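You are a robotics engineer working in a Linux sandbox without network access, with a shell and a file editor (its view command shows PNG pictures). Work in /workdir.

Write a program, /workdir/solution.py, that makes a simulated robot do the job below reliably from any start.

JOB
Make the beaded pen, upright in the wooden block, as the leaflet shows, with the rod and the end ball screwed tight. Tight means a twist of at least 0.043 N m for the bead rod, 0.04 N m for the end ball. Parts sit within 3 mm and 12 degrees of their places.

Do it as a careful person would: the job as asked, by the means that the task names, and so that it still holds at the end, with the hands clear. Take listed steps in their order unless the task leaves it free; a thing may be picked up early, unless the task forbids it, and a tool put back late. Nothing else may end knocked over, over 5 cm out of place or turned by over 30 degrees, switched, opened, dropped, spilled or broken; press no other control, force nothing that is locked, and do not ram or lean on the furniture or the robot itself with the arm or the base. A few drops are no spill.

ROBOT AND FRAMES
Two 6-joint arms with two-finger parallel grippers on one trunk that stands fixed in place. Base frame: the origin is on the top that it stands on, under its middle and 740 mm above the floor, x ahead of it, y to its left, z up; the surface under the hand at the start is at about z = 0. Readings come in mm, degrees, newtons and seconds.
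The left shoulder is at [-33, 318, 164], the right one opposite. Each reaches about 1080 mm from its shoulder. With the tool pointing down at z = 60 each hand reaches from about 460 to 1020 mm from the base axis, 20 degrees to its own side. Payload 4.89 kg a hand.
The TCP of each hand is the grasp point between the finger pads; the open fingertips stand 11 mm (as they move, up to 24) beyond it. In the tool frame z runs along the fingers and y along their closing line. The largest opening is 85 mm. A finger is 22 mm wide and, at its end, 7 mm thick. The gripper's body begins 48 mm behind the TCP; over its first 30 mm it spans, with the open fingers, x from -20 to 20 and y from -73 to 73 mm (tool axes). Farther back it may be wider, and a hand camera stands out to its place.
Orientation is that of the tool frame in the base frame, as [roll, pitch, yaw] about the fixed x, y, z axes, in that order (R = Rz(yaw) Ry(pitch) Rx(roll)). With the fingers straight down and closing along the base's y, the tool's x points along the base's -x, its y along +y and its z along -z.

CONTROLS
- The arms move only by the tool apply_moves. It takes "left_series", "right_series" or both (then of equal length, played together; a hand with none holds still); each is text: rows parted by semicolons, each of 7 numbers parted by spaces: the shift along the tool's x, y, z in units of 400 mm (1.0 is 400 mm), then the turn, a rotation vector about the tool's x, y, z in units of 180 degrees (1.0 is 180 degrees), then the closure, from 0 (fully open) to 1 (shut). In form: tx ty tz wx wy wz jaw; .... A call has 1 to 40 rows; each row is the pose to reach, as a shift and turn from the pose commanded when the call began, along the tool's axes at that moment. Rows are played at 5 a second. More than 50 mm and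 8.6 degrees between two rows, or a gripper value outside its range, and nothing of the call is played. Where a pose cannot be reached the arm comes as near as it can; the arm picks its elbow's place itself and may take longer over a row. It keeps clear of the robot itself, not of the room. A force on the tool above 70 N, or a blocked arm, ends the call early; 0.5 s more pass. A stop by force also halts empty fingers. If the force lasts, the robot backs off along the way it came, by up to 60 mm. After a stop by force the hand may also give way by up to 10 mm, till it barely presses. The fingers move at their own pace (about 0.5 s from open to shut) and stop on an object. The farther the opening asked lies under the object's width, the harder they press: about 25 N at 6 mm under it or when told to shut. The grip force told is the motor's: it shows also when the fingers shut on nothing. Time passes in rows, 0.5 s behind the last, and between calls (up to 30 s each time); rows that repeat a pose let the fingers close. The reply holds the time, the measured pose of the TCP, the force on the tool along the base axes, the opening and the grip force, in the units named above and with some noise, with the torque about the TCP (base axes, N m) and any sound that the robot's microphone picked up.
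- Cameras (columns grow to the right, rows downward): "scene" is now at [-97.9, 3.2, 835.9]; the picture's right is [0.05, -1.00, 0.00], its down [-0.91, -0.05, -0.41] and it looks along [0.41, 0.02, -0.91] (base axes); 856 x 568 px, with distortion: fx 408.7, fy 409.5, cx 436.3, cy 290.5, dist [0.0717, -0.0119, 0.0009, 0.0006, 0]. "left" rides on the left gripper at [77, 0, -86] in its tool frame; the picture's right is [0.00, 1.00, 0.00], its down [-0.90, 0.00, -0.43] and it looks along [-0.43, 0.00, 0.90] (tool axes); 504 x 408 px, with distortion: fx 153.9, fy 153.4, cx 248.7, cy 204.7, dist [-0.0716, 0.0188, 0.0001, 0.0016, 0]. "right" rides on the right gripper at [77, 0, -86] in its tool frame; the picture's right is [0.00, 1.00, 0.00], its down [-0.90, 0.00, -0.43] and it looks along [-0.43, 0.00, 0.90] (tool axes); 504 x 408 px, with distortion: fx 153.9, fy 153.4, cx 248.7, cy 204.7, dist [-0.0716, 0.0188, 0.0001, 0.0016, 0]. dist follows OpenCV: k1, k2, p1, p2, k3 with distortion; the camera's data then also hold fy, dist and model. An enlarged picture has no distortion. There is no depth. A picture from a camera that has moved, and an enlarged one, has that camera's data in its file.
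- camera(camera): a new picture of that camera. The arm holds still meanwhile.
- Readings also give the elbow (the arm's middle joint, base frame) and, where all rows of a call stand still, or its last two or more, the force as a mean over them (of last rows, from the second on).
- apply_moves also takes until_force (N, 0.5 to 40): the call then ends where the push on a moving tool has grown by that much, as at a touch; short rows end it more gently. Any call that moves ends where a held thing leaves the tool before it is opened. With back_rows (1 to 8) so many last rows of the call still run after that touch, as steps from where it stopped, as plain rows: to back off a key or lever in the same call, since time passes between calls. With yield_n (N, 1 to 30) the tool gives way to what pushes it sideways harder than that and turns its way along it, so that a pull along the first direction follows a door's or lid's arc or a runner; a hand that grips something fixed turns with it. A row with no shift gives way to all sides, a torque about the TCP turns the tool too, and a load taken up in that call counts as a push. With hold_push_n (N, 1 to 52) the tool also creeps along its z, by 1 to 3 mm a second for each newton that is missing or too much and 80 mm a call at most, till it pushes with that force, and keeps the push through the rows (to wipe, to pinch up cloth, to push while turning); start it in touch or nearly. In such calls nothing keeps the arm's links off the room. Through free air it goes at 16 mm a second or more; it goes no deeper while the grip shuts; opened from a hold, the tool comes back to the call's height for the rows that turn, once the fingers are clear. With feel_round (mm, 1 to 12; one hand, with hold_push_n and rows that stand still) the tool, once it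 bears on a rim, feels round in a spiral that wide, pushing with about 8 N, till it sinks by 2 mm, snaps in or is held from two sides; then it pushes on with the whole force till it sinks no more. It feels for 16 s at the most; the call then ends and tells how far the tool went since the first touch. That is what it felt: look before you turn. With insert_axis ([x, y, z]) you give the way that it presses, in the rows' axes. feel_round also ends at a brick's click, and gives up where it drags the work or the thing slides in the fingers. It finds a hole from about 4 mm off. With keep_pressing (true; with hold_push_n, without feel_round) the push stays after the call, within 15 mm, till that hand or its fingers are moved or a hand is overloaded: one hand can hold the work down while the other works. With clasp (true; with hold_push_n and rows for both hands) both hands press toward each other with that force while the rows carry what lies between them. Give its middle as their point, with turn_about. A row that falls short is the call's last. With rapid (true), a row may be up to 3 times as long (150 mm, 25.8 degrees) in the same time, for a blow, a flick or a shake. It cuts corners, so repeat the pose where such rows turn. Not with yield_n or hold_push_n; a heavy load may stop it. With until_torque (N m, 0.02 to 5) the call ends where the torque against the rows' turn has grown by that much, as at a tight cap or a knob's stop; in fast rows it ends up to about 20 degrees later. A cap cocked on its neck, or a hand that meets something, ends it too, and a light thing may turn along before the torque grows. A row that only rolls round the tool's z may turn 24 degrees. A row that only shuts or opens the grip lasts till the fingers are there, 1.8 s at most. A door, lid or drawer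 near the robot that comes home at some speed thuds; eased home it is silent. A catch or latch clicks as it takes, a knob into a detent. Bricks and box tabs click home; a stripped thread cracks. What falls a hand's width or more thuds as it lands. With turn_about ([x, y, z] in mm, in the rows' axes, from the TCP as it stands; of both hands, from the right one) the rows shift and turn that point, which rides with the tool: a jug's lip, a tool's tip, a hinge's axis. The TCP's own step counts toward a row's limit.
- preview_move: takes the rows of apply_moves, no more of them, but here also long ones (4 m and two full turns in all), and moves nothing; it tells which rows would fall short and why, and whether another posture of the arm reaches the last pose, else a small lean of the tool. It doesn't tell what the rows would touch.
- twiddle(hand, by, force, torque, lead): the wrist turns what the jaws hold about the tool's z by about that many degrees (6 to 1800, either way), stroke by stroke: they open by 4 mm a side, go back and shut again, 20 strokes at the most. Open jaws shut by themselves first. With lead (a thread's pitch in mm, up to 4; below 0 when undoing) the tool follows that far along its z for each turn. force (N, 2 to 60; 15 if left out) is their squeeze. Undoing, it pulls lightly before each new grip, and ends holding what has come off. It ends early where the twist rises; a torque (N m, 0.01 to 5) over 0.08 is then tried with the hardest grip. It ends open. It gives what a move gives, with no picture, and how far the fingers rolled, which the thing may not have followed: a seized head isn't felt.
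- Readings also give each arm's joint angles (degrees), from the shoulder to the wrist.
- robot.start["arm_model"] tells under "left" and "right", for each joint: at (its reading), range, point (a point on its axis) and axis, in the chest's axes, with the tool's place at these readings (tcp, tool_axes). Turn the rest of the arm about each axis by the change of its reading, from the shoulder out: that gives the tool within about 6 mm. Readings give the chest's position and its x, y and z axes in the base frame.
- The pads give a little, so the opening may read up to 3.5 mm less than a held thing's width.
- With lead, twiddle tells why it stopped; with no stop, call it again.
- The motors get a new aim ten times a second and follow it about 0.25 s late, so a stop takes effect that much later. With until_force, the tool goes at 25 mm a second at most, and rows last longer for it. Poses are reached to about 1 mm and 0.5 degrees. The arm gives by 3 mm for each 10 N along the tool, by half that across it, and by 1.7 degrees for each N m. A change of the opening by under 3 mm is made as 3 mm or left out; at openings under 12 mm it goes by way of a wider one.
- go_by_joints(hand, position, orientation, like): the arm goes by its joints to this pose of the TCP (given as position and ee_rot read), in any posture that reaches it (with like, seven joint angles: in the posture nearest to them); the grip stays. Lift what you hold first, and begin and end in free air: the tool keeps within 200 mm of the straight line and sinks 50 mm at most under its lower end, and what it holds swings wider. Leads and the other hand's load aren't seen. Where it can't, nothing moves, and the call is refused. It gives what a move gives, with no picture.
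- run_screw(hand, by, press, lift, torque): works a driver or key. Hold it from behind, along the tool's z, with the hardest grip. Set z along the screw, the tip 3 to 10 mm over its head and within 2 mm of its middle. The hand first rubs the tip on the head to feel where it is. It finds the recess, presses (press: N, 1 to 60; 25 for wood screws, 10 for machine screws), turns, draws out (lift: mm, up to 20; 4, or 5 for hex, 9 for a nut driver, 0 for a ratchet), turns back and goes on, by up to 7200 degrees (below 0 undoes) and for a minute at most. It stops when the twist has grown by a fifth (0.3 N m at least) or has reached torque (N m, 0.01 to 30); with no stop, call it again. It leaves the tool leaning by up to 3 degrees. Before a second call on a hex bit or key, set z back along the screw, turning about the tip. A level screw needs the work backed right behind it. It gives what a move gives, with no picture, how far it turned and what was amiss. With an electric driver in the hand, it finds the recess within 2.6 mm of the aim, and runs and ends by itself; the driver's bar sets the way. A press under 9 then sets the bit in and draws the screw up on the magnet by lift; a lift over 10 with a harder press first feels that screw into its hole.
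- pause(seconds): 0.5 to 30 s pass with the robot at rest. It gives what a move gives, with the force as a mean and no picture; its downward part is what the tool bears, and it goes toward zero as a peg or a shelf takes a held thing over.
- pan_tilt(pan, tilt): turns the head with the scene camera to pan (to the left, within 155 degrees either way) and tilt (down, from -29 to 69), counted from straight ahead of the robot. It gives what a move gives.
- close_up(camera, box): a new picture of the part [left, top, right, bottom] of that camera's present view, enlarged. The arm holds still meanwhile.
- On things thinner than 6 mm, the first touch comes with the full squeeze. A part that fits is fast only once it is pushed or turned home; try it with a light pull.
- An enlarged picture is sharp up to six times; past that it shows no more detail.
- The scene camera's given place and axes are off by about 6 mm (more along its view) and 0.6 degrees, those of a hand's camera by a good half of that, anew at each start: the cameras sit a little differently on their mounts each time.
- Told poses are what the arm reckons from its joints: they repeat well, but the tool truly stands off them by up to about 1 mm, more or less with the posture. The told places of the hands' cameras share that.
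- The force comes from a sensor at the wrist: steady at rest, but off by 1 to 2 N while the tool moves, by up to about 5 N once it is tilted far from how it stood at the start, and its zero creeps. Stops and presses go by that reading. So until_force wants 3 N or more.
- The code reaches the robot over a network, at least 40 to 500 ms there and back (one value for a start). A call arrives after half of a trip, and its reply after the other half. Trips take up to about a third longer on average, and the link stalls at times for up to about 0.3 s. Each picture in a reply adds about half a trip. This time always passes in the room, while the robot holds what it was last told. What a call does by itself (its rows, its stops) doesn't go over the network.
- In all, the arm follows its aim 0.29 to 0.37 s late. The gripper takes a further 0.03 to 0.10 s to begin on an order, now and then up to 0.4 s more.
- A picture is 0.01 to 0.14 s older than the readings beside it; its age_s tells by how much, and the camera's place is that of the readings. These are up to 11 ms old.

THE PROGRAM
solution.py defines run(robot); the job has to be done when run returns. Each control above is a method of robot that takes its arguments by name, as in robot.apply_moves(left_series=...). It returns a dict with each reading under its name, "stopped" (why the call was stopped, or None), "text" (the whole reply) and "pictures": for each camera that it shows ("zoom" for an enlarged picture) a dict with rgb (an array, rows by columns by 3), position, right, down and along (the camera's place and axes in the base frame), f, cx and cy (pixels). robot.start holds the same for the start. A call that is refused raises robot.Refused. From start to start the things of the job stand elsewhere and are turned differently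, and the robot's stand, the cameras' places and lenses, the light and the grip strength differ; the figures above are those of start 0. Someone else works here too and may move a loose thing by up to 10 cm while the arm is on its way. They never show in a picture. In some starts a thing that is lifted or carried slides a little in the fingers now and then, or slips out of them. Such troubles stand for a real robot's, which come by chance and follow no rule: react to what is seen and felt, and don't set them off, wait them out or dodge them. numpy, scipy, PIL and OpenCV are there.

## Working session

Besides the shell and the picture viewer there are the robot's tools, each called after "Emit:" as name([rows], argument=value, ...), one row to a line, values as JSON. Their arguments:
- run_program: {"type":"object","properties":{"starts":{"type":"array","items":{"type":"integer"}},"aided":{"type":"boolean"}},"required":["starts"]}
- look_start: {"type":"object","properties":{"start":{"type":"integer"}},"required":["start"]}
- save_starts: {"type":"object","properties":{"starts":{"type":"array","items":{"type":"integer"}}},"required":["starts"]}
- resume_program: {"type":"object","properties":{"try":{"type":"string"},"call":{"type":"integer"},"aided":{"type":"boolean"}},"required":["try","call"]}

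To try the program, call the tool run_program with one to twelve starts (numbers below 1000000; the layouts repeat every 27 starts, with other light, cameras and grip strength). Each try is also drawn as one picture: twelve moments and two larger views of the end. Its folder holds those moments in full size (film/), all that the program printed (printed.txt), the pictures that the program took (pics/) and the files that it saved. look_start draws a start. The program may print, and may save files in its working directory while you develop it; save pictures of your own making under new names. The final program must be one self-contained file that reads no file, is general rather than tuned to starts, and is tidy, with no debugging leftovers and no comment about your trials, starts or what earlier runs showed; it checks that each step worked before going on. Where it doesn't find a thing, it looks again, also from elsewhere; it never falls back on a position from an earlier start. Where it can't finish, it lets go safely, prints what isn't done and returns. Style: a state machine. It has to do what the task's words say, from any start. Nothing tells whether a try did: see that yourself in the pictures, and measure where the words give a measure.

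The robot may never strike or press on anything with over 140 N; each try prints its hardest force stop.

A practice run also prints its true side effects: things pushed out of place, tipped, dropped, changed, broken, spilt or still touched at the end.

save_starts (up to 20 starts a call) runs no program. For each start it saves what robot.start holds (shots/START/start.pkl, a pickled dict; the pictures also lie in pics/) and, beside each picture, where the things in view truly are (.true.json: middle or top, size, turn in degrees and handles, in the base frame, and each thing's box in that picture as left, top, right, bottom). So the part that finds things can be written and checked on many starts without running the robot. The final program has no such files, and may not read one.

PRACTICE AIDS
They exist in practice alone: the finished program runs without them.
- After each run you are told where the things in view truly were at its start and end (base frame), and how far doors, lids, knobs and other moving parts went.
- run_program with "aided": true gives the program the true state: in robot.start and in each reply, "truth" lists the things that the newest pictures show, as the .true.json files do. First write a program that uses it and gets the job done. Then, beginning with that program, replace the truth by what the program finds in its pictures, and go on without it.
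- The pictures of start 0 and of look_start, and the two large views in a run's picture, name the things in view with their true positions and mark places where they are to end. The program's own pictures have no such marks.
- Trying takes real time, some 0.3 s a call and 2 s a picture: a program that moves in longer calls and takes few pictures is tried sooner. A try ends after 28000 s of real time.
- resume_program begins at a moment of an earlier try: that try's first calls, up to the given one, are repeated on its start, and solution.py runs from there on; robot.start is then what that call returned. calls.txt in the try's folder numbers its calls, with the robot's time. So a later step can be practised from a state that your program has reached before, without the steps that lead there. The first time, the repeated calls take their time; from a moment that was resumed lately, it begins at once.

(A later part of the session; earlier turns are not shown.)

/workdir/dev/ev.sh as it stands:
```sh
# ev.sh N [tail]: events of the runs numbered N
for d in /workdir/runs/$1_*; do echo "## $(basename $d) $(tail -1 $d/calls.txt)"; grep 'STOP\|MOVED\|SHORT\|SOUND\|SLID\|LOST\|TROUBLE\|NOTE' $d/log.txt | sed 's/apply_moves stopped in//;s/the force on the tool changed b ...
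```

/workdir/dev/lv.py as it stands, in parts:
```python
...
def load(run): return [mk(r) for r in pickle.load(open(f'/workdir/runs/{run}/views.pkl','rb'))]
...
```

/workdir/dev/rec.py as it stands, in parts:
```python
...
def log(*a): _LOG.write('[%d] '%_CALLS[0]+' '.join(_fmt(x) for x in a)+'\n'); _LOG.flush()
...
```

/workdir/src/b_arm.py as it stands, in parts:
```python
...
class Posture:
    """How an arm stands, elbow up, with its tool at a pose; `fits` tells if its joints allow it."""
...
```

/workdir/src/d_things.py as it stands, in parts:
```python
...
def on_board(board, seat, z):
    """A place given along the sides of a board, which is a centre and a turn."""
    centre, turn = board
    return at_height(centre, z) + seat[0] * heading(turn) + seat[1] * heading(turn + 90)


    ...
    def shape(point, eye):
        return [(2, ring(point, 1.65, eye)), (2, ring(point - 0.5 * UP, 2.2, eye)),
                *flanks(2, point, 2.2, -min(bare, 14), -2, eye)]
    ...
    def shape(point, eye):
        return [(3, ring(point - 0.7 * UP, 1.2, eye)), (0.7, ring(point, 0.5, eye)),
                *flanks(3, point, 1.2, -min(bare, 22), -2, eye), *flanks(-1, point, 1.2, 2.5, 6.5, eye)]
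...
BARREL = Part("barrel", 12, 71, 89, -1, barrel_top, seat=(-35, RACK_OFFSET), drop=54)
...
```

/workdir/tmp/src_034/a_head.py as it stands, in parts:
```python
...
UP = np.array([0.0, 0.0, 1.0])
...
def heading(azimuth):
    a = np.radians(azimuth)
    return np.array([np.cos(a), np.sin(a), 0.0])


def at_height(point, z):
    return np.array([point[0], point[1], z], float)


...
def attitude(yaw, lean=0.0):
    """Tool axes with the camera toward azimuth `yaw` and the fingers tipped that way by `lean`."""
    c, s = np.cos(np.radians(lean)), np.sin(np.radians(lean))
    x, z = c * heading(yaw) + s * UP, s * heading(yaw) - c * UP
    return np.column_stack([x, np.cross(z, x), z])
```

Emit:
run_program(starts=[0,1,3,4,5,6,7,9], aided=true)

```text
start 0: the program crashed; ended at 176 s after 86 calls; force stops 0; side effects: none; picture: runs/035_start0/film.png
truly, at the start (base frame, mm): wooden pen block middle [232.0, -26.0, 23.0], turned -94.0 degrees; short pen barrel middle [322.0, 233.0, 54.0], turned -91.0 degrees; brass ink cartridge middle [322.0, 163.0, 57.0], turned -91.0 degrees; pink bead middle [244.0, -161.0, 31.0], turned -72.0 degrees; gold spacer middle [328.0, -244.0, 28.0], turned -72.0 degrees; white bead middle [208.0, -228.0, 32.0], turned -72.0 degrees; big teal bead middle [260.0, -211.0, 34.0], turned -72.0 degrees; yellow bead middle [297.0, -145.0, 32.0], turned -72.0 degrees; gold spacer middle [192.0, -178.0, 28.0], turned -72.0 degrees; pink bead middle [276.0, -260.0, 31.0], turned -72.0 degrees; bead rod middle [237.0, 234.0, 66.0], turned -91.0 degrees; end ball middle [237.0, 164.0, 32.0], turned -91.0 degrees; beaded pen leaflet middle [557.0, -8.0, 133.0], turned -92.0 degrees; black bead middle [313.0, -194.0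, 31.0], turned -72.0 degrees; mica tub middle [615.0, -620.0, 35.0], turned -74.0 degrees; bead board middle [260.0, -211.0, 16.0], turned -72.0 degrees
truly, at the end (base frame, mm): wooden pen block middle [232.0, -27.0, 23.0], turned -94.0 degrees; short pen barrel middle [232.0, -27.0, 46.0], turned -146.0 degrees; brass ink cartridge middle [321.0, 162.0, 57.0], turned -84.0 degrees; pink bead middle [244.0, -161.0, 31.0], turned -72.0 degrees; gold spacer middle [328.0, -244.0, 28.0], turned -72.0 degrees; white bead middle [208.0, -228.0, 32.0], turned -72.0 degrees; big teal bead middle [260.0, -211.0, 34.0], turned -72.0 degrees; yellow bead middle [297.0, -145.0, 32.0], turned -72.0 degrees; gold spacer middle [192.0, -178.0, 28.0], turned -72.0 degrees; pink bead middle [276.0, -260.0, 31.0], turned -72.0 degrees; bead rod middle [237.0, 234.0, 66.0], turned -91.0 degrees; end ball middle [237.0, 164.0, 32.0], turned -91.0 degrees; pen parts board middle [282.0, 198.0, 24.0], turned -91.0 degrees; beaded pen leaflet middle [557.0, -8.0, 133.0], turned -92.0 degrees; black bead middle [313.0, -194.0, 31.0], turned -72.0 degrees; bead board middle [260.0, -211.0, 16.0], turned -72.0 degrees
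barrel: in place
Traceback (most recent call last):
  File "solution.py", line 1299, in run
    try: _run(_Spy(robot))
         ~~~~^^^^^^^^^^^^^
  File "solution.py", line 1233, in run
    state=until(job,until(job,job.start,'screw_rod'),'locate')
                    ~~~~~^^^^^^^^^^^^^^^^^^^^^^^^^^^
  File "solution.py", line 1227, in until
    log('==',state.__name__,job.readings['time']); state=state()
                                                         ~~~~~^^
  File "solution.py", line 1013, in pick
    hand.go(hand.aim + 40 * UP, step=8)
    ~~~~~~~^^^^^^^^^^^^^^^^^^^^^^^^^^^^
  File "solution.py", line 214, in go
    if not self.slide(place, yaw, lean, opening, **pace):
           ~~~~~~~~~~^^^^^^^^^^^^^^^^^^^^^^^^^^^^^^^^^^^
  File "solution.py", line 208, in slide
    if not self.play(batch + batch[-1:] * rest, **options):
           ~~~~~~~~~^^^^^^^^^^^^^^^^^^^^^^^^^^^^^^^^^^^^^^
  File "solution.py", line 181, in play
    raise Trouble(f"it slipped out of the {self.name} hand")
<run_path>.Trouble: it slipped out of the right hand

start 1: the program crashed; ended at 257 s after 145 calls; force stops 0; side effects: bp left is still touched; picture: runs/035_start1/film.png
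truly, at the start (base frame, mm): wooden pen block middle [194.0, 31.0, 23.0], turned -80.0 degrees; short pen barrel middle [266.0, 239.0, 54.0], turned -100.0 degrees; brass ink cartridge middle [255.0, 170.0, 57.0], turned -100.0 degrees; pink bead middle [269.0, -123.0, 31.0], turned -69.0 degrees; gold spacer middle [357.0, -201.0, 28.0], turned -69.0 degrees; white bead middle [236.0, -192.0, 32.0], turned -69.0 degrees; big teal bead middle [287.0, -172.0, 34.0], turned -69.0 degrees; yellow bead middle [320.0, -104.0, 32.0], turned -69.0 degrees; gold spacer middle [217.0, -143.0, 28.0], turned -69.0 degrees; pink bead middle [305.0, -221.0, 31.0], turned -69.0 degrees; bead rod middle [183.0, 254.0, 66.0], turned -100.0 degrees; end ball middle [170.0, 185.0, 32.0], turned -100.0 degrees; beaded pen leaflet middle [518.0, -34.0, 133.0], turned -89.0 degrees; mica tub middle [565.0, -620.0, 35.0], turned -75.0 degrees; black bead middle [338.0, -153.0, 31.0], turned -69.0 degrees
truly, at the end (base frame, mm): wooden pen block middle [194.0, 31.0, 23.0], turned -80.0 degrees; short pen barrel middle [194.0, 30.0, 46.0], turned -144.0 degrees; brass ink cartridge middle [195.0, 30.0, 51.0], turned -144.0 degrees; pink bead middle [269.0, -123.0, 31.0], turned -69.0 degrees; gold spacer middle [357.0, -201.0, 28.0], turned -69.0 degrees; white bead middle [236.0, -192.0, 32.0], turned -69.0 degrees; big teal bead middle [287.0, -172.0, 34.0], turned -69.0 degrees; yellow bead middle [320.0, -104.0, 32.0], turned -69.0 degrees; gold spacer middle [217.0, -143.0, 28.0], turned -69.0 degrees; pink bead middle [305.0, -221.0, 31.0], turned -69.0 degrees; bead rod middle [195.0, 29.0, 126.0], turned -160.0 degrees; end ball middle [168.0, 177.0, 31.0], turned -101.0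 degrees; pen parts board middle [218.0, 203.0, 24.0], turned -101.0 degrees; black bead middle [338.0, -153.0, 31.0], turned -69.0 degrees; bead board middle [287.0, -172.0, 16.0], turned -69.0 degrees; red bead middle [254.0, -240.0, 32.0], turned -69.0 degrees
barrel: in place
cartridge: in place
Traceback (most recent call last):
  File "solution.py", line 1299, in run
    try: _run(_Spy(robot))
         ~~~~^^^^^^^^^^^^^
  File "solution.py", line 1233, in run
    state=until(job,until(job,job.start,'screw_rod'),'locate')
  File "solution.py", line 1227, in until
    log('==',state.__name__,job.readings['time']); state=state()
                                                         ~~~~~^^
  File "solution.py", line 1111, in screw_rod
    self.hold_barrel()
    ~~~~~~~~~~~~~~~~^^
  File "solution.py", line 923, in hold_barrel
    self.lower(hand.aim + axis + across * (across @ (foot - axis)) - view.from_tool([0, 0, HOLD_REACH]))
    ~~~~~~~~~~^^^^^^^^^^^^^^^^^^^^^^^^^^^^^^^^^^^^^^^^^^^^^^^^^^^^^^^^^^^^^^^^^^^^^^^^^^^^^^^^^^^^^^^^^^
  File "solution.py", line 713, in lower
    self.hand.go(place, yaw, step=3, until_force=6, rest=2)
    ~~~~~~~~~~~~^^^^^^^^^^^^^^^^^^^^^^^^^^^^^^^^^^^^^^^^^^^
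  File "solution.py", line 215, in go
    raise Trouble(f"the {self.name} hand did not arrive ({self.readings['stopped'] or 'it fell short'})")
<run_path>.Trouble: the left hand did not arrive (stopped in row 4 (left hand): the force on the tool changed by as much as was asked; the commanded pose now lies on the row's line, as far along as the tool got)

start 3: the program crashed; ended at 147 s after 85 calls; force stops 0; side effects: none; picture: runs/035_start3/film.png
truly, at the start (base frame, mm): wooden pen block middle [282.0, 22.0, 23.0], turned -90.0 degrees; short pen barrel middle [388.0, 286.0, 54.0], turned -104.0 degrees; brass ink cartridge middle [372.0, 218.0, 57.0], turned -104.0 degrees; pink bead middle [314.0, -93.0, 31.0], turned -94.0 degrees; gold spacer middle [362.0, -200.0, 28.0], turned -94.0 degrees; white bead middle [256.0, -141.0, 32.0], turned -94.0 degrees; big teal bead middle [311.0, -145.0, 34.0], turned -94.0 degrees; yellow bead middle [369.0, -97.0, 32.0], turned -94.0 degrees; gold spacer middle [259.0, -89.0, 28.0], turned -94.0 degrees; pink bead middle [307.0, -196.0, 31.0], turned -94.0 degrees; bead rod middle [306.0, 307.0, 66.0], turned -104.0 degrees; end ball middle [289.0, 239.0, 32.0], turned -104.0 degrees; beaded pen leaflet middle [590.0, 67.0, 133.0], turned -82.0 degrees; mica tub middle [665.0, -570.0, 35.0], turned -74.0 degrees; black bead middle [365.0, -149.0, 31.0], turned -94.0 degrees; pen parts board middle [341.0, 262.0, 24.0], turned -104.0 degrees
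truly, at the end (base frame, mm): wooden pen block middle [282.0, 22.0, 23.0], turned -90.0 degrees; short pen barrel middle [282.0, 22.0, 46.0], turned -151.0 degrees; brass ink cartridge middle [373.0, 218.0, 57.0], turned -99.0 degrees; pink bead middle [314.0, -93.0, 31.0], turned -94.0 degrees; gold spacer middle [362.0, -200.0, 28.0], turned -94.0 degrees; white bead middle [256.0, -141.0, 32.0], turned -94.0 degrees; big teal bead middle [311.0, -145.0, 34.0], turned -94.0 degrees; yellow bead middle [369.0, -97.0, 32.0], turned -94.0 degrees; gold spacer middle [259.0, -89.0, 28.0], turned -94.0 degrees; pink bead middle [307.0, -196.0, 31.0], turned -94.0 degrees; bead rod middle [307.0, 306.0, 66.0], turned -104.0 degrees; end ball middle [290.0, 238.0, 32.0], turned -104.0 degrees; pen parts board middle [342.0, 261.0, 24.0], turned -104.0 degrees; beaded pen leaflet middle [590.0, 67.0, 133.0], turned -82.0 degrees; black bead middle [365.0, -149.0, 31.0], turned -94.0 degrees; bead board middle [311.0, -145.0, 16.0], turned -94.0 degrees
barrel: in place
Traceback (most recent call last):
  File "solution.py", line 1299, in run
    try: _run(_Spy(robot))
         ~~~~^^^^^^^^^^^^^
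  File "solution.py", line 1233, in run
    state=until(job,until(job,job.start,'screw_rod'),'locate')
                    ~~~~~^^^^^^^^^^^^^^^^^^^^^^^^^^^
  File "solution.py", line 1227, in until
    log('==',state.__name__,job.readings['time']); state=state()
                                                         ~~~~~^^
  File "solution.py", line 1013, in pick
    hand.go(hand.aim + 40 * UP, step=8)
    ~~~~~~~^^^^^^^^^^^^^^^^^^^^^^^^^^^^
  File "solution.py", line 214, in go
    if not self.slide(place, yaw, lean, opening, **pace):
           ~~~~~~~~~~^^^^^^^^^^^^^^^^^^^^^^^^^^^^^^^^^^^
  File "solution.py", line 208, in slide
    if not self.play(batch + batch[-1:] * rest, **options):
           ~~~~~~~~~^^^^^^^^^^^^^^^^^^^^^^^^^^^^^^^^^^^^^^
  File "solution.py", line 181, in play
    raise Trouble(f"it slipped out of the {self.name} hand")
<run_path>.Trouble: it slipped out of the right hand

start 4: the program ran to its end; ended at 703 s after 364 calls; force stops 0; side effects: none; picture: runs/035_start4/film.png
truly, at the start (base frame, mm): wooden pen block middle [281.0, 18.0, 23.0], turned -97.0 degrees; short pen barrel middle [399.0, 283.0, 54.0], turned -97.0 degrees; brass ink cartridge middle [391.0, 214.0, 57.0], turned -97.0 degrees; pink bead middle [380.0, -88.0, 31.0], turned -90.0 degrees; gold spacer middle [436.0, -191.0, 28.0], turned -90.0 degrees; white bead middle [325.0, -140.0, 32.0], turned -90.0 degrees; big teal bead middle [380.0, -140.0, 34.0], turned -90.0 degrees; yellow bead middle [435.0, -87.0, 32.0], turned -90.0 degrees; gold spacer middle [325.0, -88.0, 28.0], turned -90.0 degrees; pink bead middle [381.0, -192.0, 31.0], turned -90.0 degrees; bead rod middle [314.0, 294.0, 66.0], turned -97.0 degrees;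 end ball middle [306.0, 224.0, 32.0], turned -97.0 degrees; beaded pen leaflet middle [617.0, 88.0, 133.0], turned -91.0 degrees; mica tub middle [665.0, -570.0, 35.0], turned -74.0 degrees; pen parts board middle [355.0, 253.0, 24.0], turned -97.0 degrees; black bead middle [435.0, -139.0, 31.0], turned -90.0 degrees
truly, at the end (base frame, mm): wooden pen block middle [281.0, 17.0, 23.0], turned -97.0 degrees; short pen barrel middle [281.0, 17.0, 46.0], turned -149.0 degrees; brass ink cartridge middle [281.0, 17.0, 51.0], turned -149.0 degrees; pink bead middle [380.0, -88.0, 31.0], turned -90.0 degrees; gold spacer middle [436.0, -191.0, 28.0], turned -90.0 degrees; white bead middle [325.0, -140.0, 32.0], turned -90.0 degrees; big teal bead middle [380.0, -140.0, 34.0], turned -90.0 degrees; yellow bead middle [435.0, -87.0, 32.0], turned -90.0 degrees; gold spacer middle [325.0, -88.0, 28.0], turned -90.0 degrees; pink bead middle [381.0, -192.0, 31.0], turned -90.0 degrees; bead rod middle [281.0, 17.0, 124.0], turned -155.0 degrees; end ball middle [281.0, 17.0, 173.0], turned -115.0 degrees; bead board middle [380.0, -140.0, 16.0], turned -90.0 degrees; red bead middle [326.0, -192.0, 32.0], turned -90.0 degrees; black bead middle [435.0, -139.0, 31.0], turned -90.0 degrees; pen parts board middle [354.0, 254.0, 24.0], turned -97.0 degrees
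barrel: in place
cartridge: in place
bead rod: in place
end ball: in place
The pen is finished.

start 5: the program crashed; ended at 991 s after 463 calls; force stops 0; side effects: bp barrel is still touched; bp ball is still touched; picture: runs/035_start5/film.png
truly, at the start (base frame, mm): wooden pen block middle [252.0, -99.0, 23.0], turned -115.0 degrees; short pen barrel middle [314.0, 132.0, 54.0], turned -103.0 degrees; brass ink cartridge middle [300.0, 64.0, 57.0], turned -103.0 degrees; pink bead middle [334.0, -220.0, 31.0], turned -97.0 degrees; gold spacer middle [376.0, -329.0, 28.0], turned -97.0 degrees; white bead middle [273.0, -265.0, 32.0], turned -97.0 degrees; big teal bead middle [328.0, -271.0, 34.0], turned -97.0 degrees; yellow bead middle [389.0, -226.0, 32.0], turned -97.0 degrees; gold spacer middle [279.0, -213.0, 28.0], turned -97.0 degrees; pink bead middle [322.0, -323.0, 31.0], turned -97.0 degrees; bead rod middle [231.0, 151.0, 66.0], turned -103.0 degrees; end ball middle [216.0, 82.0, 32.0], turned -103.0 degrees; beaded pen leaflet middle [552.0, -93.0, 133.0], turned -91.0 degrees; pen parts board middle [267.0, 107.0, 24.0], turned -103.0 degrees; mica tub middle [615.0, -720.0, 35.0], turned -74.0 degrees; black bead middle [383.0, -278.0, 31.0], turned -97.0 degrees
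truly, at the end (base frame, mm): wooden pen block middle [252.0, -98.0, 23.0], turned -115.0 degrees; short pen barrel middle [252.0, -98.0, 46.0], turned -151.0 degrees; pink bead middle [334.0, -220.0, 31.0], turned -97.0 degrees; gold spacer middle [376.0, -329.0, 28.0], turned -97.0 degrees; white bead middle [273.0, -265.0, 32.0], turned -97.0 degrees; big teal bead middle [328.0, -271.0, 34.0], turned -97.0 degrees; yellow bead middle [389.0, -226.0, 32.0], turned -97.0 degrees; gold spacer middle [279.0, -213.0, 28.0], turned -97.0 degrees; pink bead middle [322.0, -323.0, 31.0], turned -97.0 degrees; bead rod middle [251.0, -99.0, 124.0], turned -164.0 degrees; end ball middle [256.0, -96.0, 189.0], turned -141.0 degrees; pen parts board middle [266.0, 108.0, 24.0], turned -103.0 degrees; bead board middle [328.0, -271.0, 16.0], turned -97.0 degrees; black bead middle [383.0, -278.0, 31.0], turned -97.0 degrees; red bead middle [267.0, -316.0, 32.0], turned -97.0 degrees; beaded pen leaflet middle [552.0, -93.0, 133.0], turned -91.0 degrees
barrel: in place
cartridge: in place
bead rod: in place
Traceback (most recent call last):
  File "solution.py", line 1299, in run
    try: _run(_Spy(robot))
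         ~~~~^^^^^^^^^^^^^
  File "solution.py", line 1237, in run
    until(job,state,'x')
    ~~~~~^^^^^^^^^^^^^^^
  File "solution.py", line 1227, in until
    log('==',state.__name__,job.readings['time']); state=state()
                                                         ~~~~~^^
  File "solution.py", line 1076, in retry
    raise Trouble("it does not go on")
<run_path>.Trouble: it does not go on

start 6: the program ran to its end; ended at 821 s after 419 calls; force stops 0; side effects: none; picture: runs/035_start6/film.png
truly, at the start (base frame, mm): wooden pen block middle [227.0, -49.0, 23.0], turned -68.0 degrees; short pen barrel middle [311.0, 177.0, 54.0], turned -91.0 degrees; brass ink cartridge middle [310.0, 108.0, 57.0], turned -91.0 degrees; pink bead middle [298.0, -193.0, 31.0], turned -86.0 degrees; gold spacer middle [360.0, -292.0, 28.0], turned -86.0 degrees; white bead middle [247.0, -249.0, 32.0], turned -86.0 degrees; big teal bead middle [302.0, -244.0, 34.0], turned -86.0 degrees; yellow bead middle [352.0, -188.0, 32.0], turned -86.0 degrees; gold spacer middle [243.0, -197.0, 28.0], turned -86.0 degrees; pink bead middle [306.0, -296.0, 31.0], turned -86.0 degrees; bead rod middle [226.0, 179.0, 66.0], turned -91.0 degrees; end ball middle [224.0, 109.0, 32.0], turned -91.0 degrees; beaded pen leaflet middle [542.0, -53.0, 133.0], turned -84.0 degrees; mica tub middle [615.0, -670.0, 35.0], turned -74.0 degrees; black bead middle [356.0, -240.0, 31.0], turned -86.0 degrees; red bead middle [251.0, -300.0, 32.0], turned -86.0 degrees
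truly, at the end (base frame, mm): wooden pen block middle [227.0, -51.0, 23.0], turned -69.0 degrees; short pen barrel middle [227.0, -52.0, 46.0], turned -143.0 degrees; brass ink cartridge middle [227.0, -51.0, 51.0], turned -98.0 degrees; pink bead middle [298.0, -193.0, 31.0], turned -86.0 degrees; gold spacer middle [360.0, -292.0, 28.0], turned -86.0 degrees; white bead middle [247.0, -249.0, 32.0], turned -86.0 degrees; big teal bead middle [302.0, -244.0, 34.0], turned -86.0 degrees; yellow bead middle [352.0, -188.0, 32.0], turned -86.0 degrees; gold spacer middle [243.0, -197.0, 28.0], turned -86.0 degrees; bead rod middle [227.0, -52.0, 124.0], turned -145.0 degrees; end ball middle [227.0, -52.0, 173.0], turned -139.0 degrees; pen parts board middle [271.0, 143.0, 24.0], turned -91.0 degrees; black bead middle [356.0, -240.0, 31.0], turned -86.0 degrees; bead board middle [302.0, -244.0, 16.0], turned -86.0 degrees; red bead middle [251.0, -300.0, 32.0], turned -86.0 degrees; beaded pen leaflet middle [542.0, -53.0, 133.0], turned -84.0 degrees
barrel: in place
cartridge: in place
bead rod: in place
end ball: in place
The pen is finished.

start 7: the program ran to its end; ended at 722 s after 363 calls; force stops 0; side effects: none; picture: runs/035_start7/film.png
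truly, at the start (base frame, mm): wooden pen block middle [265.0, 52.0, 23.0], turned -112.0 degrees; short pen barrel middle [346.0, 290.0, 54.0], turned -68.0 degrees; brass ink cartridge middle [373.0, 227.0, 57.0], turned -68.0 degrees; pink bead middle [315.0, -91.0, 31.0], turned -82.0 degrees; gold spacer middle [384.0, -186.0, 28.0], turned -82.0 degrees; white bead middle [268.0, -150.0, 32.0], turned -82.0 degrees; big teal bead middle [322.0, -142.0, 34.0], turned -82.0 degrees; yellow bead middle [370.0, -83.0, 32.0], turned -82.0 degrees; gold spacer middle [261.0, -98.0, 28.0], turned -82.0 degrees; pink bead middle [330.0, -194.0, 31.0], turned -82.0 degrees; bead rod middle [267.0, 258.0, 66.0], turned -68.0 degrees; end ball middle [294.0, 194.0, 32.0], turned -68.0 degrees; beaded pen leaflet middle [578.0, -28.0, 133.0], turned -86.0 degrees; black bead middle [377.0, -134.0, 31.0], turned -82.0 degrees; red bead middle [275.0, -201.0, 32.0], turned -82.0 degrees; pen parts board middle [322.0, 243.0, 24.0], turned -68.0 degrees
truly, at the end (base frame, mm): wooden pen block middle [265.0, 50.0, 23.0], turned -113.0 degrees; short pen barrel middle [264.0, 50.0, 46.0], turned -116.0 degrees; brass ink cartridge middle [264.0, 50.0, 51.0], turned -116.0 degrees; pink bead middle [315.0, -91.0, 31.0], turned -82.0 degrees; gold spacer middle [384.0, -186.0, 28.0], turned -82.0 degrees; white bead middle [268.0, -150.0, 32.0], turned -82.0 degrees; big teal bead middle [322.0, -142.0, 34.0], turned -82.0 degrees; yellow bead middle [370.0, -83.0, 32.0], turned -82.0 degrees; gold spacer middle [261.0, -98.0, 28.0], turned -82.0 degrees; pink bead middle [330.0, -194.0, 31.0], turned -82.0 degrees; bead rod middle [264.0, 50.0, 124.0], turned -125.0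 degrees; end ball middle [264.0, 50.0, 173.0], turned 30.0 degrees; black bead middle [377.0, -134.0, 31.0], turned -82.0 degrees; pen parts board middle [321.0, 244.0, 24.0], turned -67.0 degrees; bead board middle [322.0, -142.0, 16.0], turned -82.0 degrees; red bead middle [275.0, -201.0, 32.0], turned -82.0 degrees
barrel: in place
cartridge: in place
bead rod: in place
end ball: in place
The pen is finished.

start 9: the program ran to its end; ended at 870 s after 446 calls; force stops 0; side effects: none; picture: runs/035_start9/film.png
truly, at the start (base frame, mm): wooden pen block middle [166.0, -103.0, 23.0], turned -75.0 degrees; short pen barrel middle [267.0, 143.0, 54.0], turned -94.0 degrees; brass ink cartridge middle [263.0, 74.0, 57.0], turned -94.0 degrees; pink bead middle [238.0, -233.0, 31.0], turned -79.0 degrees; gold spacer middle [311.0, -325.0, 28.0], turned -79.0 degrees; white bead middle [193.0, -294.0, 32.0], turned -79.0 degrees; big teal bead middle [247.0, -284.0, 34.0], turned -79.0 degrees; yellow bead middle [292.0, -223.0, 32.0], turned -79.0 degrees; gold spacer middle [184.0, -243.0, 28.0], turned -79.0 degrees; pink bead middle [257.0, -335.0, 31.0], turned -79.0 degrees; bead rod middle [182.0, 149.0, 66.0], turned -94.0 degrees; end ball middle [177.0, 80.0, 32.0], turned -94.0 degrees; beaded pen leaflet middle [475.0, -112.0, 133.0], turned -92.0 degrees; mica tub middle [565.0, -720.0, 35.0], turned -75.0 degrees; pen parts board middle [225.0, 111.0, 24.0], turned -94.0 degrees; black bead middle [301.0, -274.0, 31.0], turned -79.0 degrees
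truly, at the end (base frame, mm): wooden pen block middle [166.0, -103.0, 23.0], turned -75.0 degrees; short pen barrel middle [166.0, -103.0, 46.0], turned -148.0 degrees; pink bead middle [238.0, -233.0, 31.0], turned -79.0 degrees; gold spacer middle [311.0, -325.0, 28.0], turned -79.0 degrees; white bead middle [193.0, -294.0, 32.0], turned -79.0 degrees; big teal bead middle [247.0, -284.0, 34.0], turned -79.0 degrees; yellow bead middle [292.0, -223.0, 32.0], turned -79.0 degrees; gold spacer middle [184.0, -243.0, 28.0], turned -79.0 degrees; pink bead middle [257.0, -335.0, 31.0], turned -79.0 degrees; bead rod middle [165.0, -103.0, 124.0], turned -157.0 degrees; end ball middle [165.0, -103.0, 173.0], turned -135.0 degrees; black bead middle [301.0, -274.0, 31.0], turned -79.0 degrees; bead board middle [247.0, -284.0, 16.0], turned -79.0 degrees; pen parts board middle [224.0, 111.0, 24.0], turned -94.0 degrees; red bead middle [203.0, -345.0, 32.0], turned -79.0 degrees; beaded pen leaflet middle [475.0, -112.0, 133.0], turned -92.0 degrees
barrel: in place
cartridge: in place
bead rod: in place
end ball: in place
The pen is finished.
```

```bash
cd /workdir && sh dev/ev.sh 035 | cut -c1-170 | grep -v "SLID" | head -40; tail -5 runs/035_start1/log.txt | cut -c1-250; for s in 4 5 6 7 9; do echo "# $s"; grep "turned\|pull\|wrench\|inspect" runs/035_start$s/log.txt | sed "s/('short pe[^)]*), //;s/('bead rod', \[[^]]*\], /(rod /;s/('end ball', \[[^,]*,[^,]*,/(ball/" | awk '/pull/{printf "%s ",$4; next} {print}' | cut -c1-150 | head -22; done
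```

```text
## 035_start0 86 176.2 s apply_moves
[0] NOTE tilt 0
[75]   MOVED short pen barrel [322. 233.  54.] [232. -27.  46.] -146.0 1
[86]   STOP  row 6 (right hand): the held thing left the tool; the commanded pose is now the [323.2, 163.8, 144.1] [-0.3, -0.1, -0.4]
## 035_start1 145 256.9 s apply_moves
[0] NOTE tilt 0
[74]   MOVED short pen barrel [266. 239.  54.] [194.  31.  46.] -145.0 0
[145]   MOVED end ball [170. 185.  32.] [168. 177.  31.] -101.0 0
[145]   MOVED pen parts board [221. 211.  24.] [218. 203.  24.] -101.0 0
## 035_start3 85 147.3 s apply_moves
[0] NOTE tilt 14
[74]   MOVED short pen barrel [388. 286.  54.] [282.  22.  46.] -151.0 0
[85]   STOP  row 5 (right hand): the held thing left the tool; the commanded pose is now the [374.0, 218.3, 141.5] [-0.5, 0.7, 0.2]
## 035_start4 364 703.4 s close_up
[0] NOTE tilt -10
[75]   MOVED short pen barrel [399. 283.  54.] [281.  17.  46.] -144.0 0
## 035_start5 463 991.0 s apply_moves
[0] NOTE tilt 0
[75]   MOVED short pen barrel [314. 132.  54.] [252. -98.  46.] -155.0 0
[291] NOTE miss 1 [('end ball', [252.0, -98.0, 200.0], 102.0, 29)]
[316] NOTE miss 2 [('end ball', [252.0, -97.0, 201.0], 102.0, 29)]
[341] NOTE miss 3 [('end ball', [251.0, -98.0, 200.0], 102.0, 29)]
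[366] NOTE miss 4 [('end ball', [253.0, -98.0, 201.0], 101.0, 29)]
[391] NOTE miss 5 [('end ball', [253.0, -101.0, 201.0], 100.0, 29)]
[416] NOTE miss 6 [('end ball', [252.0, -97.0, 200.0], 101.0, 29)]
[440] NOTE miss 7 [('end ball', [248.0, -98.0, 190.0], -140.0, 29)]
[463] NOTE miss 0 [('end ball', [255.0, -96.0, 189.0], -141.0, 29)]
## 035_start6 419 821.3 s close_up
[0] NOTE tilt 18
[75]   MOVED short pen barrel [311. 177.  54.] [227. -51.  46.] -141.0 0
[291] NOTE miss 1 [('end ball', [227.0, -52.0, 200.0], 128.0, 18)]
[316] NOTE miss 2 [('end ball', [227.0, -52.0, 200.0], 128.0, 18)]
## 035_start7 363 721.9 s close_up
[0] NOTE tilt 6
[75]   MOVED short pen barrel [346. 290.  54.] [264.  50.  46.] -112.0 0
## 035_start9 446 869.5 s close_up
[0] NOTE tilt 10
[74]   MOVED short pen barrel [267. 143.  54.] [ 166. -103.   46.] -142.0 0
[318] NOTE miss 1 [('end ball', [164.0, -102.0, 201.0], 125.0, 6)]
[343] NOTE miss 2 [('end ball', [164.0, -102.0, 200.0], 125.0, 6)]
[143] sight barrel [194.36  31.6   46.  ] [0.58 1.55 0.  ] 0.758 #38
[144]   STOP apply_moves stopped in row 5 (left hand): the force on the tool changed by as much as was asked; the c [209.7, 64.4, 73.4] [-2.6, -0.6, 2.0]
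[145]   MOVED end ball [170. 185.  32.] [168. 177.  31.] -101.0 0
[145]   MOVED pen parts board [221. 211.  24.] [218. 203.  24.] -101.0 0
[145]   STOP apply_moves stopped in row 4 (left hand): the force on the tool changed by as much as was asked; the c [208.0, 59.3, 72.5] [-2.3, -1.0, 2.3]
# 4
[226] wrench 217.2 [0.08 0.08 0.06 0.06 0.03] [ 0.9 -0.3 -0.3] [(rod -152.0, 0), (ball 32.0], -97.0, 0)]
[280] turned 254.4 172.1 [0.4 0.  1. ] [(rod -148.0, 0), (ball 175.0], -108.0, 0)]
[282] turned 97.4 171.8 [ 0.9 -0.1  5.1] [(rod -148.0, 0), (ball 174.0], 94.0, 0)]
0.2 4.7 [304] wrench 121.3 [] [ 0.5 -0.1 -0.1] [(rod -148.0, 0), (ball 174.0], -142.0, 0)]
[310] wrench 121.3 [] [ 0.3  0.  -0.3] [(rod -148.0, 0), (ball 174.0], -18.0, 0)]
[316] wrench 121.3 [] [ 0.5  0.2 -0.3] [(rod -148.0, 0), (ball 173.0], 106.0, 0)]
[341] wrench 101.9 [0.06 0.07 0.06] [ 0.6  0.1 -0.3] [(rod -155.0, 0), (ball 173.0], -115.0, 0)]
[350] == inspect 680.2
[364] inspect [279.84  16.58 172.39] [280.01  16.12  44.06] 0.497 [('wooden p', [281.0, 17.0, 23.0], -97.0, 0), (ball 173.0], -115.0, 0)]
# 5
[225] wrench 218.2 [0.02 0.04 0.   0.06 0.1 ] [ 0.2 -0.4 -0.3] [(rod -168.0, 0), (ball 32.0], -103.0, 0)]
[280] turned 347.9 173.3 [ 0.4 -2.1  4.1] [(rod -167.0, 1), (ball 175.0], 2.0, 28)]
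[282] turned 87.9 173.4 [ 1.8 -0.4  3.6] [(rod -167.0, 0), (ball 175.0], 102.0, 28)]
1.0 0.7 0.7 0.7 [305] turned 348.2 173.1 [-0.5 -2.9  4. ] [(rod -167.0, 0), (ball 175.0], 2.0, 28)]
[307] turned 88.2 173.0 [ 1.4 -1.   3.7] [(rod -167.0, 0), (ball 175.0], 102.0, 28)]
0.4 -0.3 0.7 0.2 [330] turned 348.6 173.2 [ 0.8 -2.3  3.8] [(rod -167.0, 0), (ball 175.0], 2.0, 29)]
[332] turned 88.6 173.2 [ 2.3 -1.3  4. ] [(rod -167.0, 1), (ball 175.0], 102.0, 29)]
0.1 -0.5 -0.1 0.8 [355] turned 348.2 173.1 [-1.  -2.1  3.8] [(rod -167.0, 0), (ball 175.0], 1.0, 29)]
[357] turned 88.2 173.1 [ 1.3 -1.3  3.2] [(rod -167.0, 0), (ball 175.0], 101.0, 29)]
1.1 1.3 1.1 0.7 [380] turned 347.7 173.8 [ 0.7 -1.1  0.7] [(rod -167.0, 0), (ball 176.0], 0.0, 29)]
[382] turned 87.7 173.1 [1.6 0.  3.3] [(rod -167.0, 1), (ball 175.0], 100.0, 29)]
1.0 0.3 1.2 1.2 [405] turned 348.3 173.1 [ 0.1 -2.6  4.5] [(rod -166.0, 1), (ball 175.0], 1.0, 29)]
[407] turned 88.3 173.1 [ 2.3 -2.3  5.9] [(rod -166.0, 1), (ball 175.0], 101.0, 29)]
0 -0.4 1.1 1.0 [430] turned 348.4 170.6 [ 5.8 -3.2  2.5] [(rod -166.0, 3), (ball 173.0], 0.0, 29)]
[431] turned 208.5 162.4 [-0.7 -1.   0.3] [(rod -165.0, 2), (ball 164.0], -140.0, 29)]
0.3 0.6 0.1 0.3 [453] turned 348.1 170.0 [-5.1  0.6  2.8] [(rod -165.0, 3), (ball 172.0], -1.0, 29)]
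[454] turned 207.8 161.5 [ 0.8 -0.5  0.9] [(rod -164.0, 1), (ball 163.0], -141.0, 29)]
0.5 0.8 0.7 0.5 
# 6
[225] wrench 226.3 [0.09 0.1  0.12 0.08 0.04] [0.2 0.6 0.4] [(rod -148.0, 0), (ball 32.0], -91.0, 0)]
[280] turned 356.3 174.6 [ 0.6 -0.6  5.4] [(rod -148.0, 0), (ball 175.0], 28.0, 18)]
[282] turned 96.3 174.6 [0.3 1.3 5.5] [(rod -148.0, 0), (ball 175.0], 128.0, 18)]
-0.5 -0.8 0 0.2 [305] turned 356.3 174.5 [ 1.  -0.6  3.3] [(rod -148.0, 0), (ball 175.0], 29.0, 18)]
[307] turned 96.3 174.5 [-0.2  0.2  3. ] [(rod -148.0, 0), (ball 175.0], 129.0, 18)]
0 0 0.6 0.7 [330] turned 356.5 174.4 [ 1.1 -0.5  4.9] [(rod 20.0, 1), (ball 175.0], 29.0, 1)]
[332] turned 96.5 173.7 [1.  1.1 5.3] [(rod 16.0, 1), (ball 175.0], 132.0, 1)]
0 3.2 [354] wrench 120.4 [] [ 0.4 -0.2  0.7] [(rod 11.0, 0), (ball 174.0], -104.0, 0)]
[360] wrench 120.4 [] [0.9 0.  0.8] [(rod 6.0, 0), (ball 174.0], 22.0, 0)]
[366] wrench 120.4 [] [ 0.2 -0.4 -0.1] [(rod 1.0, 0), (ball 174.0], 146.0, 0)]
[372] wrench 120.4 [] [0.5 0.  0.5] [(rod -121.0, 0), (ball 173.0], -89.0, 0)]
[396] wrench 305.8 [0.07 0.07 0.07] [0.8 0.7 0.7] [(rod -145.0, 0), (ball 173.0], -139.0, 0)]
[405] == inspect 798.5
[419] inspect [227.08 -51.74 172.21] [226.84 -51.86  43.18] 0.265 [('wooden p', [227.0, -51.0, 23.0], -69.0, 0), (ball 173.0], -139.0, 0)]
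# 7
[225] wrench 221.4 [-0.04 -0.03  0.03  0.11  0.09] [-0.1 -1.  -2.7] [(rod -124.0, 0), (ball 32.0], -67.0, 0)]
[280] turned 361.4 174.2 [0.  0.7 3.2] [(rod -124.0, 0), (ball 175.0], 56.0, 5)]
[282] turned 101.4 173.4 [-0.7  0.2  5.2] [(rod -124.0, 0), (ball 174.0], 155.0, 1)]
0.4 4.0 [304] wrench 125.4 [] [-0.9  0.3 -0.9] [(rod -125.0, 0), (ball 174.0], -81.0, 0)]
[310] wrench 125.4 [] [-0.6  0.3 -1. ] [(rod -125.0, 0), (ball 174.0], 42.0, 0)]
[316] wrench 125.4 [] [-0.9  0.6 -0.4] [(rod -125.0, 0), (ball 173.0], 167.0, 0)]
[340] wrench 212.1 [0.06 0.04 0.07] [-1.2  0.5 -0.9] [(rod -125.0, 0), (ball 173.0], 30.0, 0)]
[349] == inspect 698.2
[363] inspect [264.12  51.   172.1 ] [263.96  50.44  42.79] 0.58 [('wooden p', [265.0, 50.0, 23.0], -113.0, 0), (ball 173.0], 30.0, 0)]
# 9
[225] wrench 218.0 [-0.01 -0.01  0.01  0.04  0.03] [ 0.3 -0.2 -1.7] [(rod -154.0, 0), (ball 32.0], -94.0, 0)]
[252] wrench 222.0 [0.01 0.03 0.13 0.06] [-0.5  0.7 -1.9] [(rod -155.0, 0), (ball 32.0], -94.0, 0)]
[307] turned 358.1 174.0 [0.6 0.  4.9] [(rod -156.0, 1), (ball 175.0], 25.0, 6)]
[309] turned 98.1 174.1 [ 0.9 -0.1  2.6] [(rod -156.0, 1), (ball 175.0], 125.0, 6)]
1.0 2.4 0.9 0.9 [332] turned 357.9 173.6 [-0.6  0.   4.8] [(rod -156.0, 0), (ball 175.0], 25.0, 6)]
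[334] turned 97.9 173.5 [ 1.2 -0.3  5.5] [(rod -156.0, 1), (ball 175.0], 125.0, 5)]
-0.7 -0.4 0.4 0.4 [356] turned 207.8 173.4 [0.2 0.4 0.6] [(rod -147.0, 1), (ball 175.0], -126.0, 1)]
[357] turned 98.3 173.1 [-0.2  0.7  4.6] [(rod -147.0, 1), (ball 174.0], 125.0, 1)]
0 2.5 7.5 [381] wrench 122.3 [] [-0.3  0.4 -0.2] [(rod -147.0, 1), (ball 174.0], -111.0, 1)]
[387] wrench 122.3 [] [-0.7  0.8 -0.7] [(rod -147.0, 1), (ball 174.0], 14.0, 1)]
[393] wrench 122.3 [] [-0.9 -0.1 -0.1] [(rod -148.0, 1), (ball 174.0], 138.0, 1)]
[399] wrench 122.3 [] [-0.7  0.9 -0.5] [(rod -148.0, 1), (ball 173.0], -98.0, 1)]
[423] wrench 311.1 [0.05 0.06 0.08] [-0.6  1.  -0.8] [(rod -157.0, 1), (ball 173.0], -135.0, 1)]
[432] == inspect 845.5
[446] inspect [ 164.44 -101.83  172.27] [ 164.98 -102.5    43.93] 0.863 [('wooden p', [166.0, -103.0, 23.0], -75.0, 0), (ball 173.0], -135.0, 0)]
```

```bash
cd /workdir && ls runs/035_start1/film | tail -4; grep -h "MOVED end ball" runs/032_start0/log.txt runs/032_start13/log.txt | cut -c1-150; grep -h "\] hold" runs/03[245]_*/log.txt | sort -u -k3 | cut -c1-140; python3 - <<'E'
import cv2,glob
f=sorted(glob.glob('/workdir/runs/035_start1/film/*'))
im=cv2.imread('/workdir/runs/035_start1/film.png'); print(im.shape)
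cv2.imwrite('/workdir/tmp/a.png',im[im.shape[0]*55//100:])
E
```

```text
08_157s.png
09_188s.png
10_224s.png
11_257s.png
[566]   MOVED end ball [237. 164.  32.] [297. -35.   9.] 46.0 79
[567]   MOVED end ball [297. -35.   9.] [287. -54.   5.] -115.0 146
[770]   MOVED end ball [150. 106.  32.] [ 207. -104.    5.] -148.0 165
[153] hold 235 [-48, -52, -37, -24, -10, 7, 10, 6, 2, -1000, -1000, -1000, -1000, -1000, -1000, -1000]
[347] hold 235 [-50, -52, -39, -25, -12, 6, 25, -8, -45, -69, -84, -93, -99, -1000, -1000, -1000]
[138] hold 240 [-49, -49, -39, -23, -8, 8, 26, 40, 16, -30, -60, -79, -91, -98, -1000, -1000]
[163] hold 240 [-49, -49, -39, -23, -8, 8, 26, 40, 17, -30, -60, -79, -91, -98, -1000, -1000]
[138] hold 240 [-49, -49, -40, -24, -10, 7, 24, 40, 40, 36, -16, -51, -73, -87, -96, -101]
[136] hold 240 [-50, -47, -37, -21, -6, 10, 27, 40, 40, 40, 40, -1000, -1000, -1000, -1000, -1000]
[139] hold 240 [-50, -48, -41, -25, -10, 6, 23, 40, 40, 38, -14, -50, -72, -87, -95, -101]
[190] hold 240 [-51, -47, -38, -21, -7, 10, 27, 40, 40, 40, 40, -1000, -1000, -1000, -1000, -1000]
[188] hold 240 [-51, -48, -43, -27, -13, 4, 21, 30, 28, -1000, -1000, -1000, -1000, -1000, -1000, -1000]
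[135] hold 240 [-52, -48, -43, -27, -13, 4, 21, 30, 28, -1000, -1000, -1000, -1000, -1000, -1000, -1000]
[136] hold 240 [-52, -48, -43, -27, -13, 4, 22, 40, 40, 40, 40, 40, -1000, -1000, -1000, -1000]
[139] hold 240 [-52, -49, -42, -25, -12, 5, 23, 40, 40, 40, 40, 40, 27, -1000, -1000, -1000]
[136] hold 240 [-52, -50, -42, -26, -13, 5, 22, 40, 40, 40, 40, 40, 30, -1000, -1000, -1000]
[139] hold 240 [-52, -50, -42, -27, -13, 4, 22, 40, 40, 40, 40, 40, -1000, -1000, -1000, -1000]
[139] hold 245 [-49, -48, -42, -29, -16, 1, 20, 37, 40, 40, 40, -14, -51, -74, -88, -1000]
[135] hold 245 [-51, -48, -43, -29, -15, 2, 19, 37, 40, 40, 40, -10, -49, -73, -1000, -1000]
[159] hold 245 [-52, -48, -44, -29, -15, 3, 20, 38, 40, 38, -1000, -1000, -1000, -1000, -1000, -1000]
(1000, 1280, 3)
```

View /workdir/tmp/a.png

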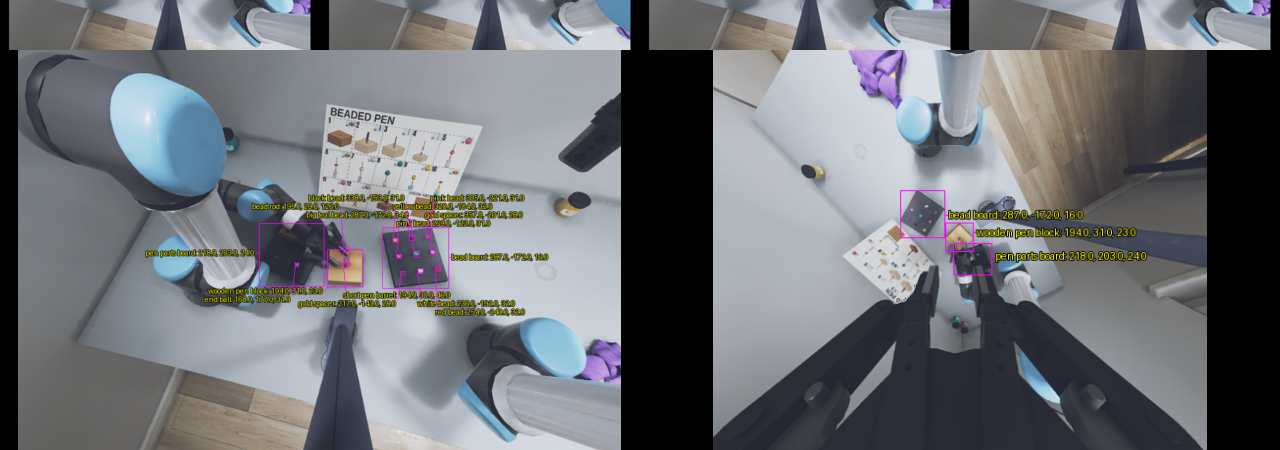

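```bash
cd /workdir && python3 - <<'E'
exec(open('dev/lv.py').read())
for place in ([209.7,64.4,73.4],[208,59.3,72.5],[200.5,44,66.2]):
    P=Posture(np.array([60,420,164.]),np.array(place),attitude(245,73),36)
    for n in ('limb','wrist','tool'):
        b=getattr(P,n); i=np.argsort(b[:,2]-b[:,3])[:2]; print(n,b[i].round(0).tolist())
print(P.wrist.round(0)[[0,5,6,11,12,-1]])
board=(np.array([221,211.,0]),-100+360)
print([on_board(board,(x,41),48).round() for x in(-60,60)])
E
python3 - <<'E'
import cv2
im=cv2.imread('/workdir/runs/035_start1/film/11_257s.png'); print(im.shape)
h,w=im.shape[:2]
cv2.imwrite('/workdir/tmp/a.png',cv2.resize(im[int(h*.25):int(h*.7),int(w*.25):int(w*.62)],None,fx=3.5,fy=3.5,interpolation=cv2.INTER_CUBIC))
E
```

```text
limb [[251.0, 411.0, 222.0, 42.0], [242.0, 411.0, 245.0, 42.0]]
wrist [[252.0, 155.0, 104.0, 42.0], [261.0, 175.0, 111.0, 42.0]]
tool [[225.0, 45.0, 70.0, 12.0], [185.0, 63.0, 70.0, 12.0]]
limb [[250.0, 407.0, 220.0, 42.0], [242.0, 408.0, 242.0, 42.0]]
wrist [[250.0, 150.0, 103.0, 42.0], [260.0, 170.0, 110.0, 42.0]]
tool [[223.0, 40.0, 69.0, 12.0], [183.0, 58.0, 69.0, 12.0]]
limb [[245.0, 396.0, 207.0, 42.0], [238.0, 397.0, 231.0, 42.0]]
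wrist [[243.0, 135.0, 97.0, 42.0], [252.0, 154.0, 103.0, 42.0]]
tool [[216.0, 24.0, 63.0, 12.0], [176.0, 43.0, 63.0, 12.0]]
[[246. 406. 207.  42.]
 [231. 287. 207.  42.]
 [228. 263. 207.  42.]
 [275. 257. 160.  42.]
 [290. 255. 145.  42.]
 [243. 135.  97.  42.]]
[array([272., 263.,  48.]), array([251., 145.,  48.])]
(400, 640, 3)
```

View /workdir/tmp/a.png

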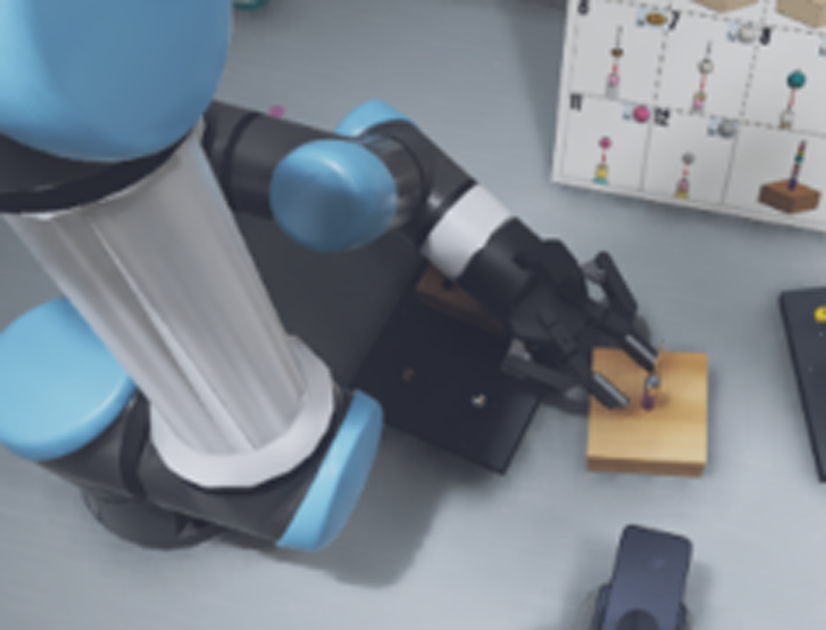

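```bash
cd /workdir && cat > dev/lay.py <<'E'
exec(open('/workdir/dev/lv.py').read())
import json
def layouts():
    out={}
    for s in range(20):
        T={}
        for f in glob.glob(f'/workdir/shots/{s}/pics/*.true.json'):
            d=json.load(open(f)); d=d if isinstance(d,list) else d.get('things',d)
            for t in d: T[t['name']]=t
        def c(n): return np.array(T[n]['centre'],float) if n in T else None
        L=dict(pen=at_height(c('wooden pen block'),0) if 'wooden pen block' in T else None)
        if 'pen parts board' in T: L['parts']=(at_height(c('pen parts board'),0),T['pen parts board']['yaw'])
        elif 'short pen barrel' in T:
            t=T['short pen barrel']['yaw']; L['parts']=(at_height(c('short pen barrel')-on_board((np.zeros(3),t),BARREL.seat,0),0),t)
        if 'big teal bead' in T: L['beads']=(at_height(c('big teal bead'),0),T['big teal bead']['yaw'])
        if 'beaded pen leaflet' in T: L['leaf']=(c('beaded pen leaflet'),T['beaded pen leaflet']['yaw'])
        out[s]=L
    return out
E
python3 - <<'E'
exec(open('/workdir/dev/lay.py').read())
import re
for s,L in layouts().items():
    ys=set()
    for f in glob.glob(f'runs/03[245]_start{s}/log.txt'):
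        ys|=set(re.findall(r'\] hold (\d+)',open(f).read()))
    if L['pen'] is None or 'parts' not in L: print(s,'?'); continue
    for y in ys or [240]:
        h=-heading(int(y)); a=np.cross(UP,h)
        pts=np.array([on_board(L['parts'],(x,yy),0) for x in range(-60,61,5) for yy in(29,41,53)])-L['pen']
        al=(pts@h)/np.sin(np.radians(73))-16; ac=pts@a
        i=np.abs(ac)<25
        print(s,y,'ran' if ys else '   ',L['pen'][:2],'under axis from',al[i].min().round() if i.any() else None,'to',al[i].max().round() if i.any() else None,'least side',np.abs(ac).min().round(), 'nearest',al.min().round(),ac[al.argmin()].round())
E
```

```text
0 240 ran [232. -26.] under axis from 173.0 to 240.0 least side 0.0 nearest 173.0 16.0
1 245 ran [194.  31.] under axis from 114.0 to 241.0 least side 1.0 nearest 114.0 10.0
2 235 ran [ 171. -177.] under axis from 212.0 to 268.0 least side 1.0 nearest 212.0 -21.0
3 240 ran [282.  22.] under axis from 180.0 to 273.0 least side 1.0 nearest 180.0 24.0
4 240 ran [281.  18.] under axis from 190.0 to 305.0 least side 0.0 nearest 190.0 3.0
5 240 ran [252. -99.] under axis from 135.0 to 145.0 least side 22.0 nearest 127.0 45.0
6 245 ran [227. -49.] under axis from 139.0 to 264.0 least side 0.0 nearest 139.0 -8.0
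7 240 ran [265.  52.] under axis from 172.0 to 237.0 least side 1.0 nearest 172.0 -19.0
8 240     [233. -80.] under axis from 124.0 to 246.0 least side 0.0 nearest 124.0 -19.0
9 240 ran [ 166. -103.] under axis from 166.0 to 266.0 least side 0.0 nearest 166.0 4.0
10 240     [284.  22.] under axis from 125.0 to 251.0 least side 1.0 nearest 125.0 -16.0
11 240     [239. -89.] under axis from 196.0 to 270.0 least side 1.0 nearest 196.0 -11.0
12 240     [165.  -7.] under axis from 219.0 to 312.0 least side 0.0 nearest 193.0 -41.0
13 240 ran [156. -40.] under axis from 138.0 to 203.0 least side 1.0 nearest 138.0 6.0
14 240     [302.  36.] under axis from 155.0 to 250.0 least side 0.0 nearest 155.0 3.0
15 240     [216. -62.] under axis from 193.0 to 277.0 least side 0.0 nearest 189.0 -27.0
16 235 ran [128. -57.] under axis from 166.0 to 186.0 least side 19.0 nearest 159.0 42.0
17 240     [234. -19.] under axis from 206.0 to 264.0 least side 0.0 nearest 206.0 -0.0
18 240     [205. -47.] under axis from None to None least side 34.0 nearest 124.0 58.0
19 240     [ 297. -113.] under axis from 156.0 to 186.0 least side 15.0 nearest 149.0 38.0
```

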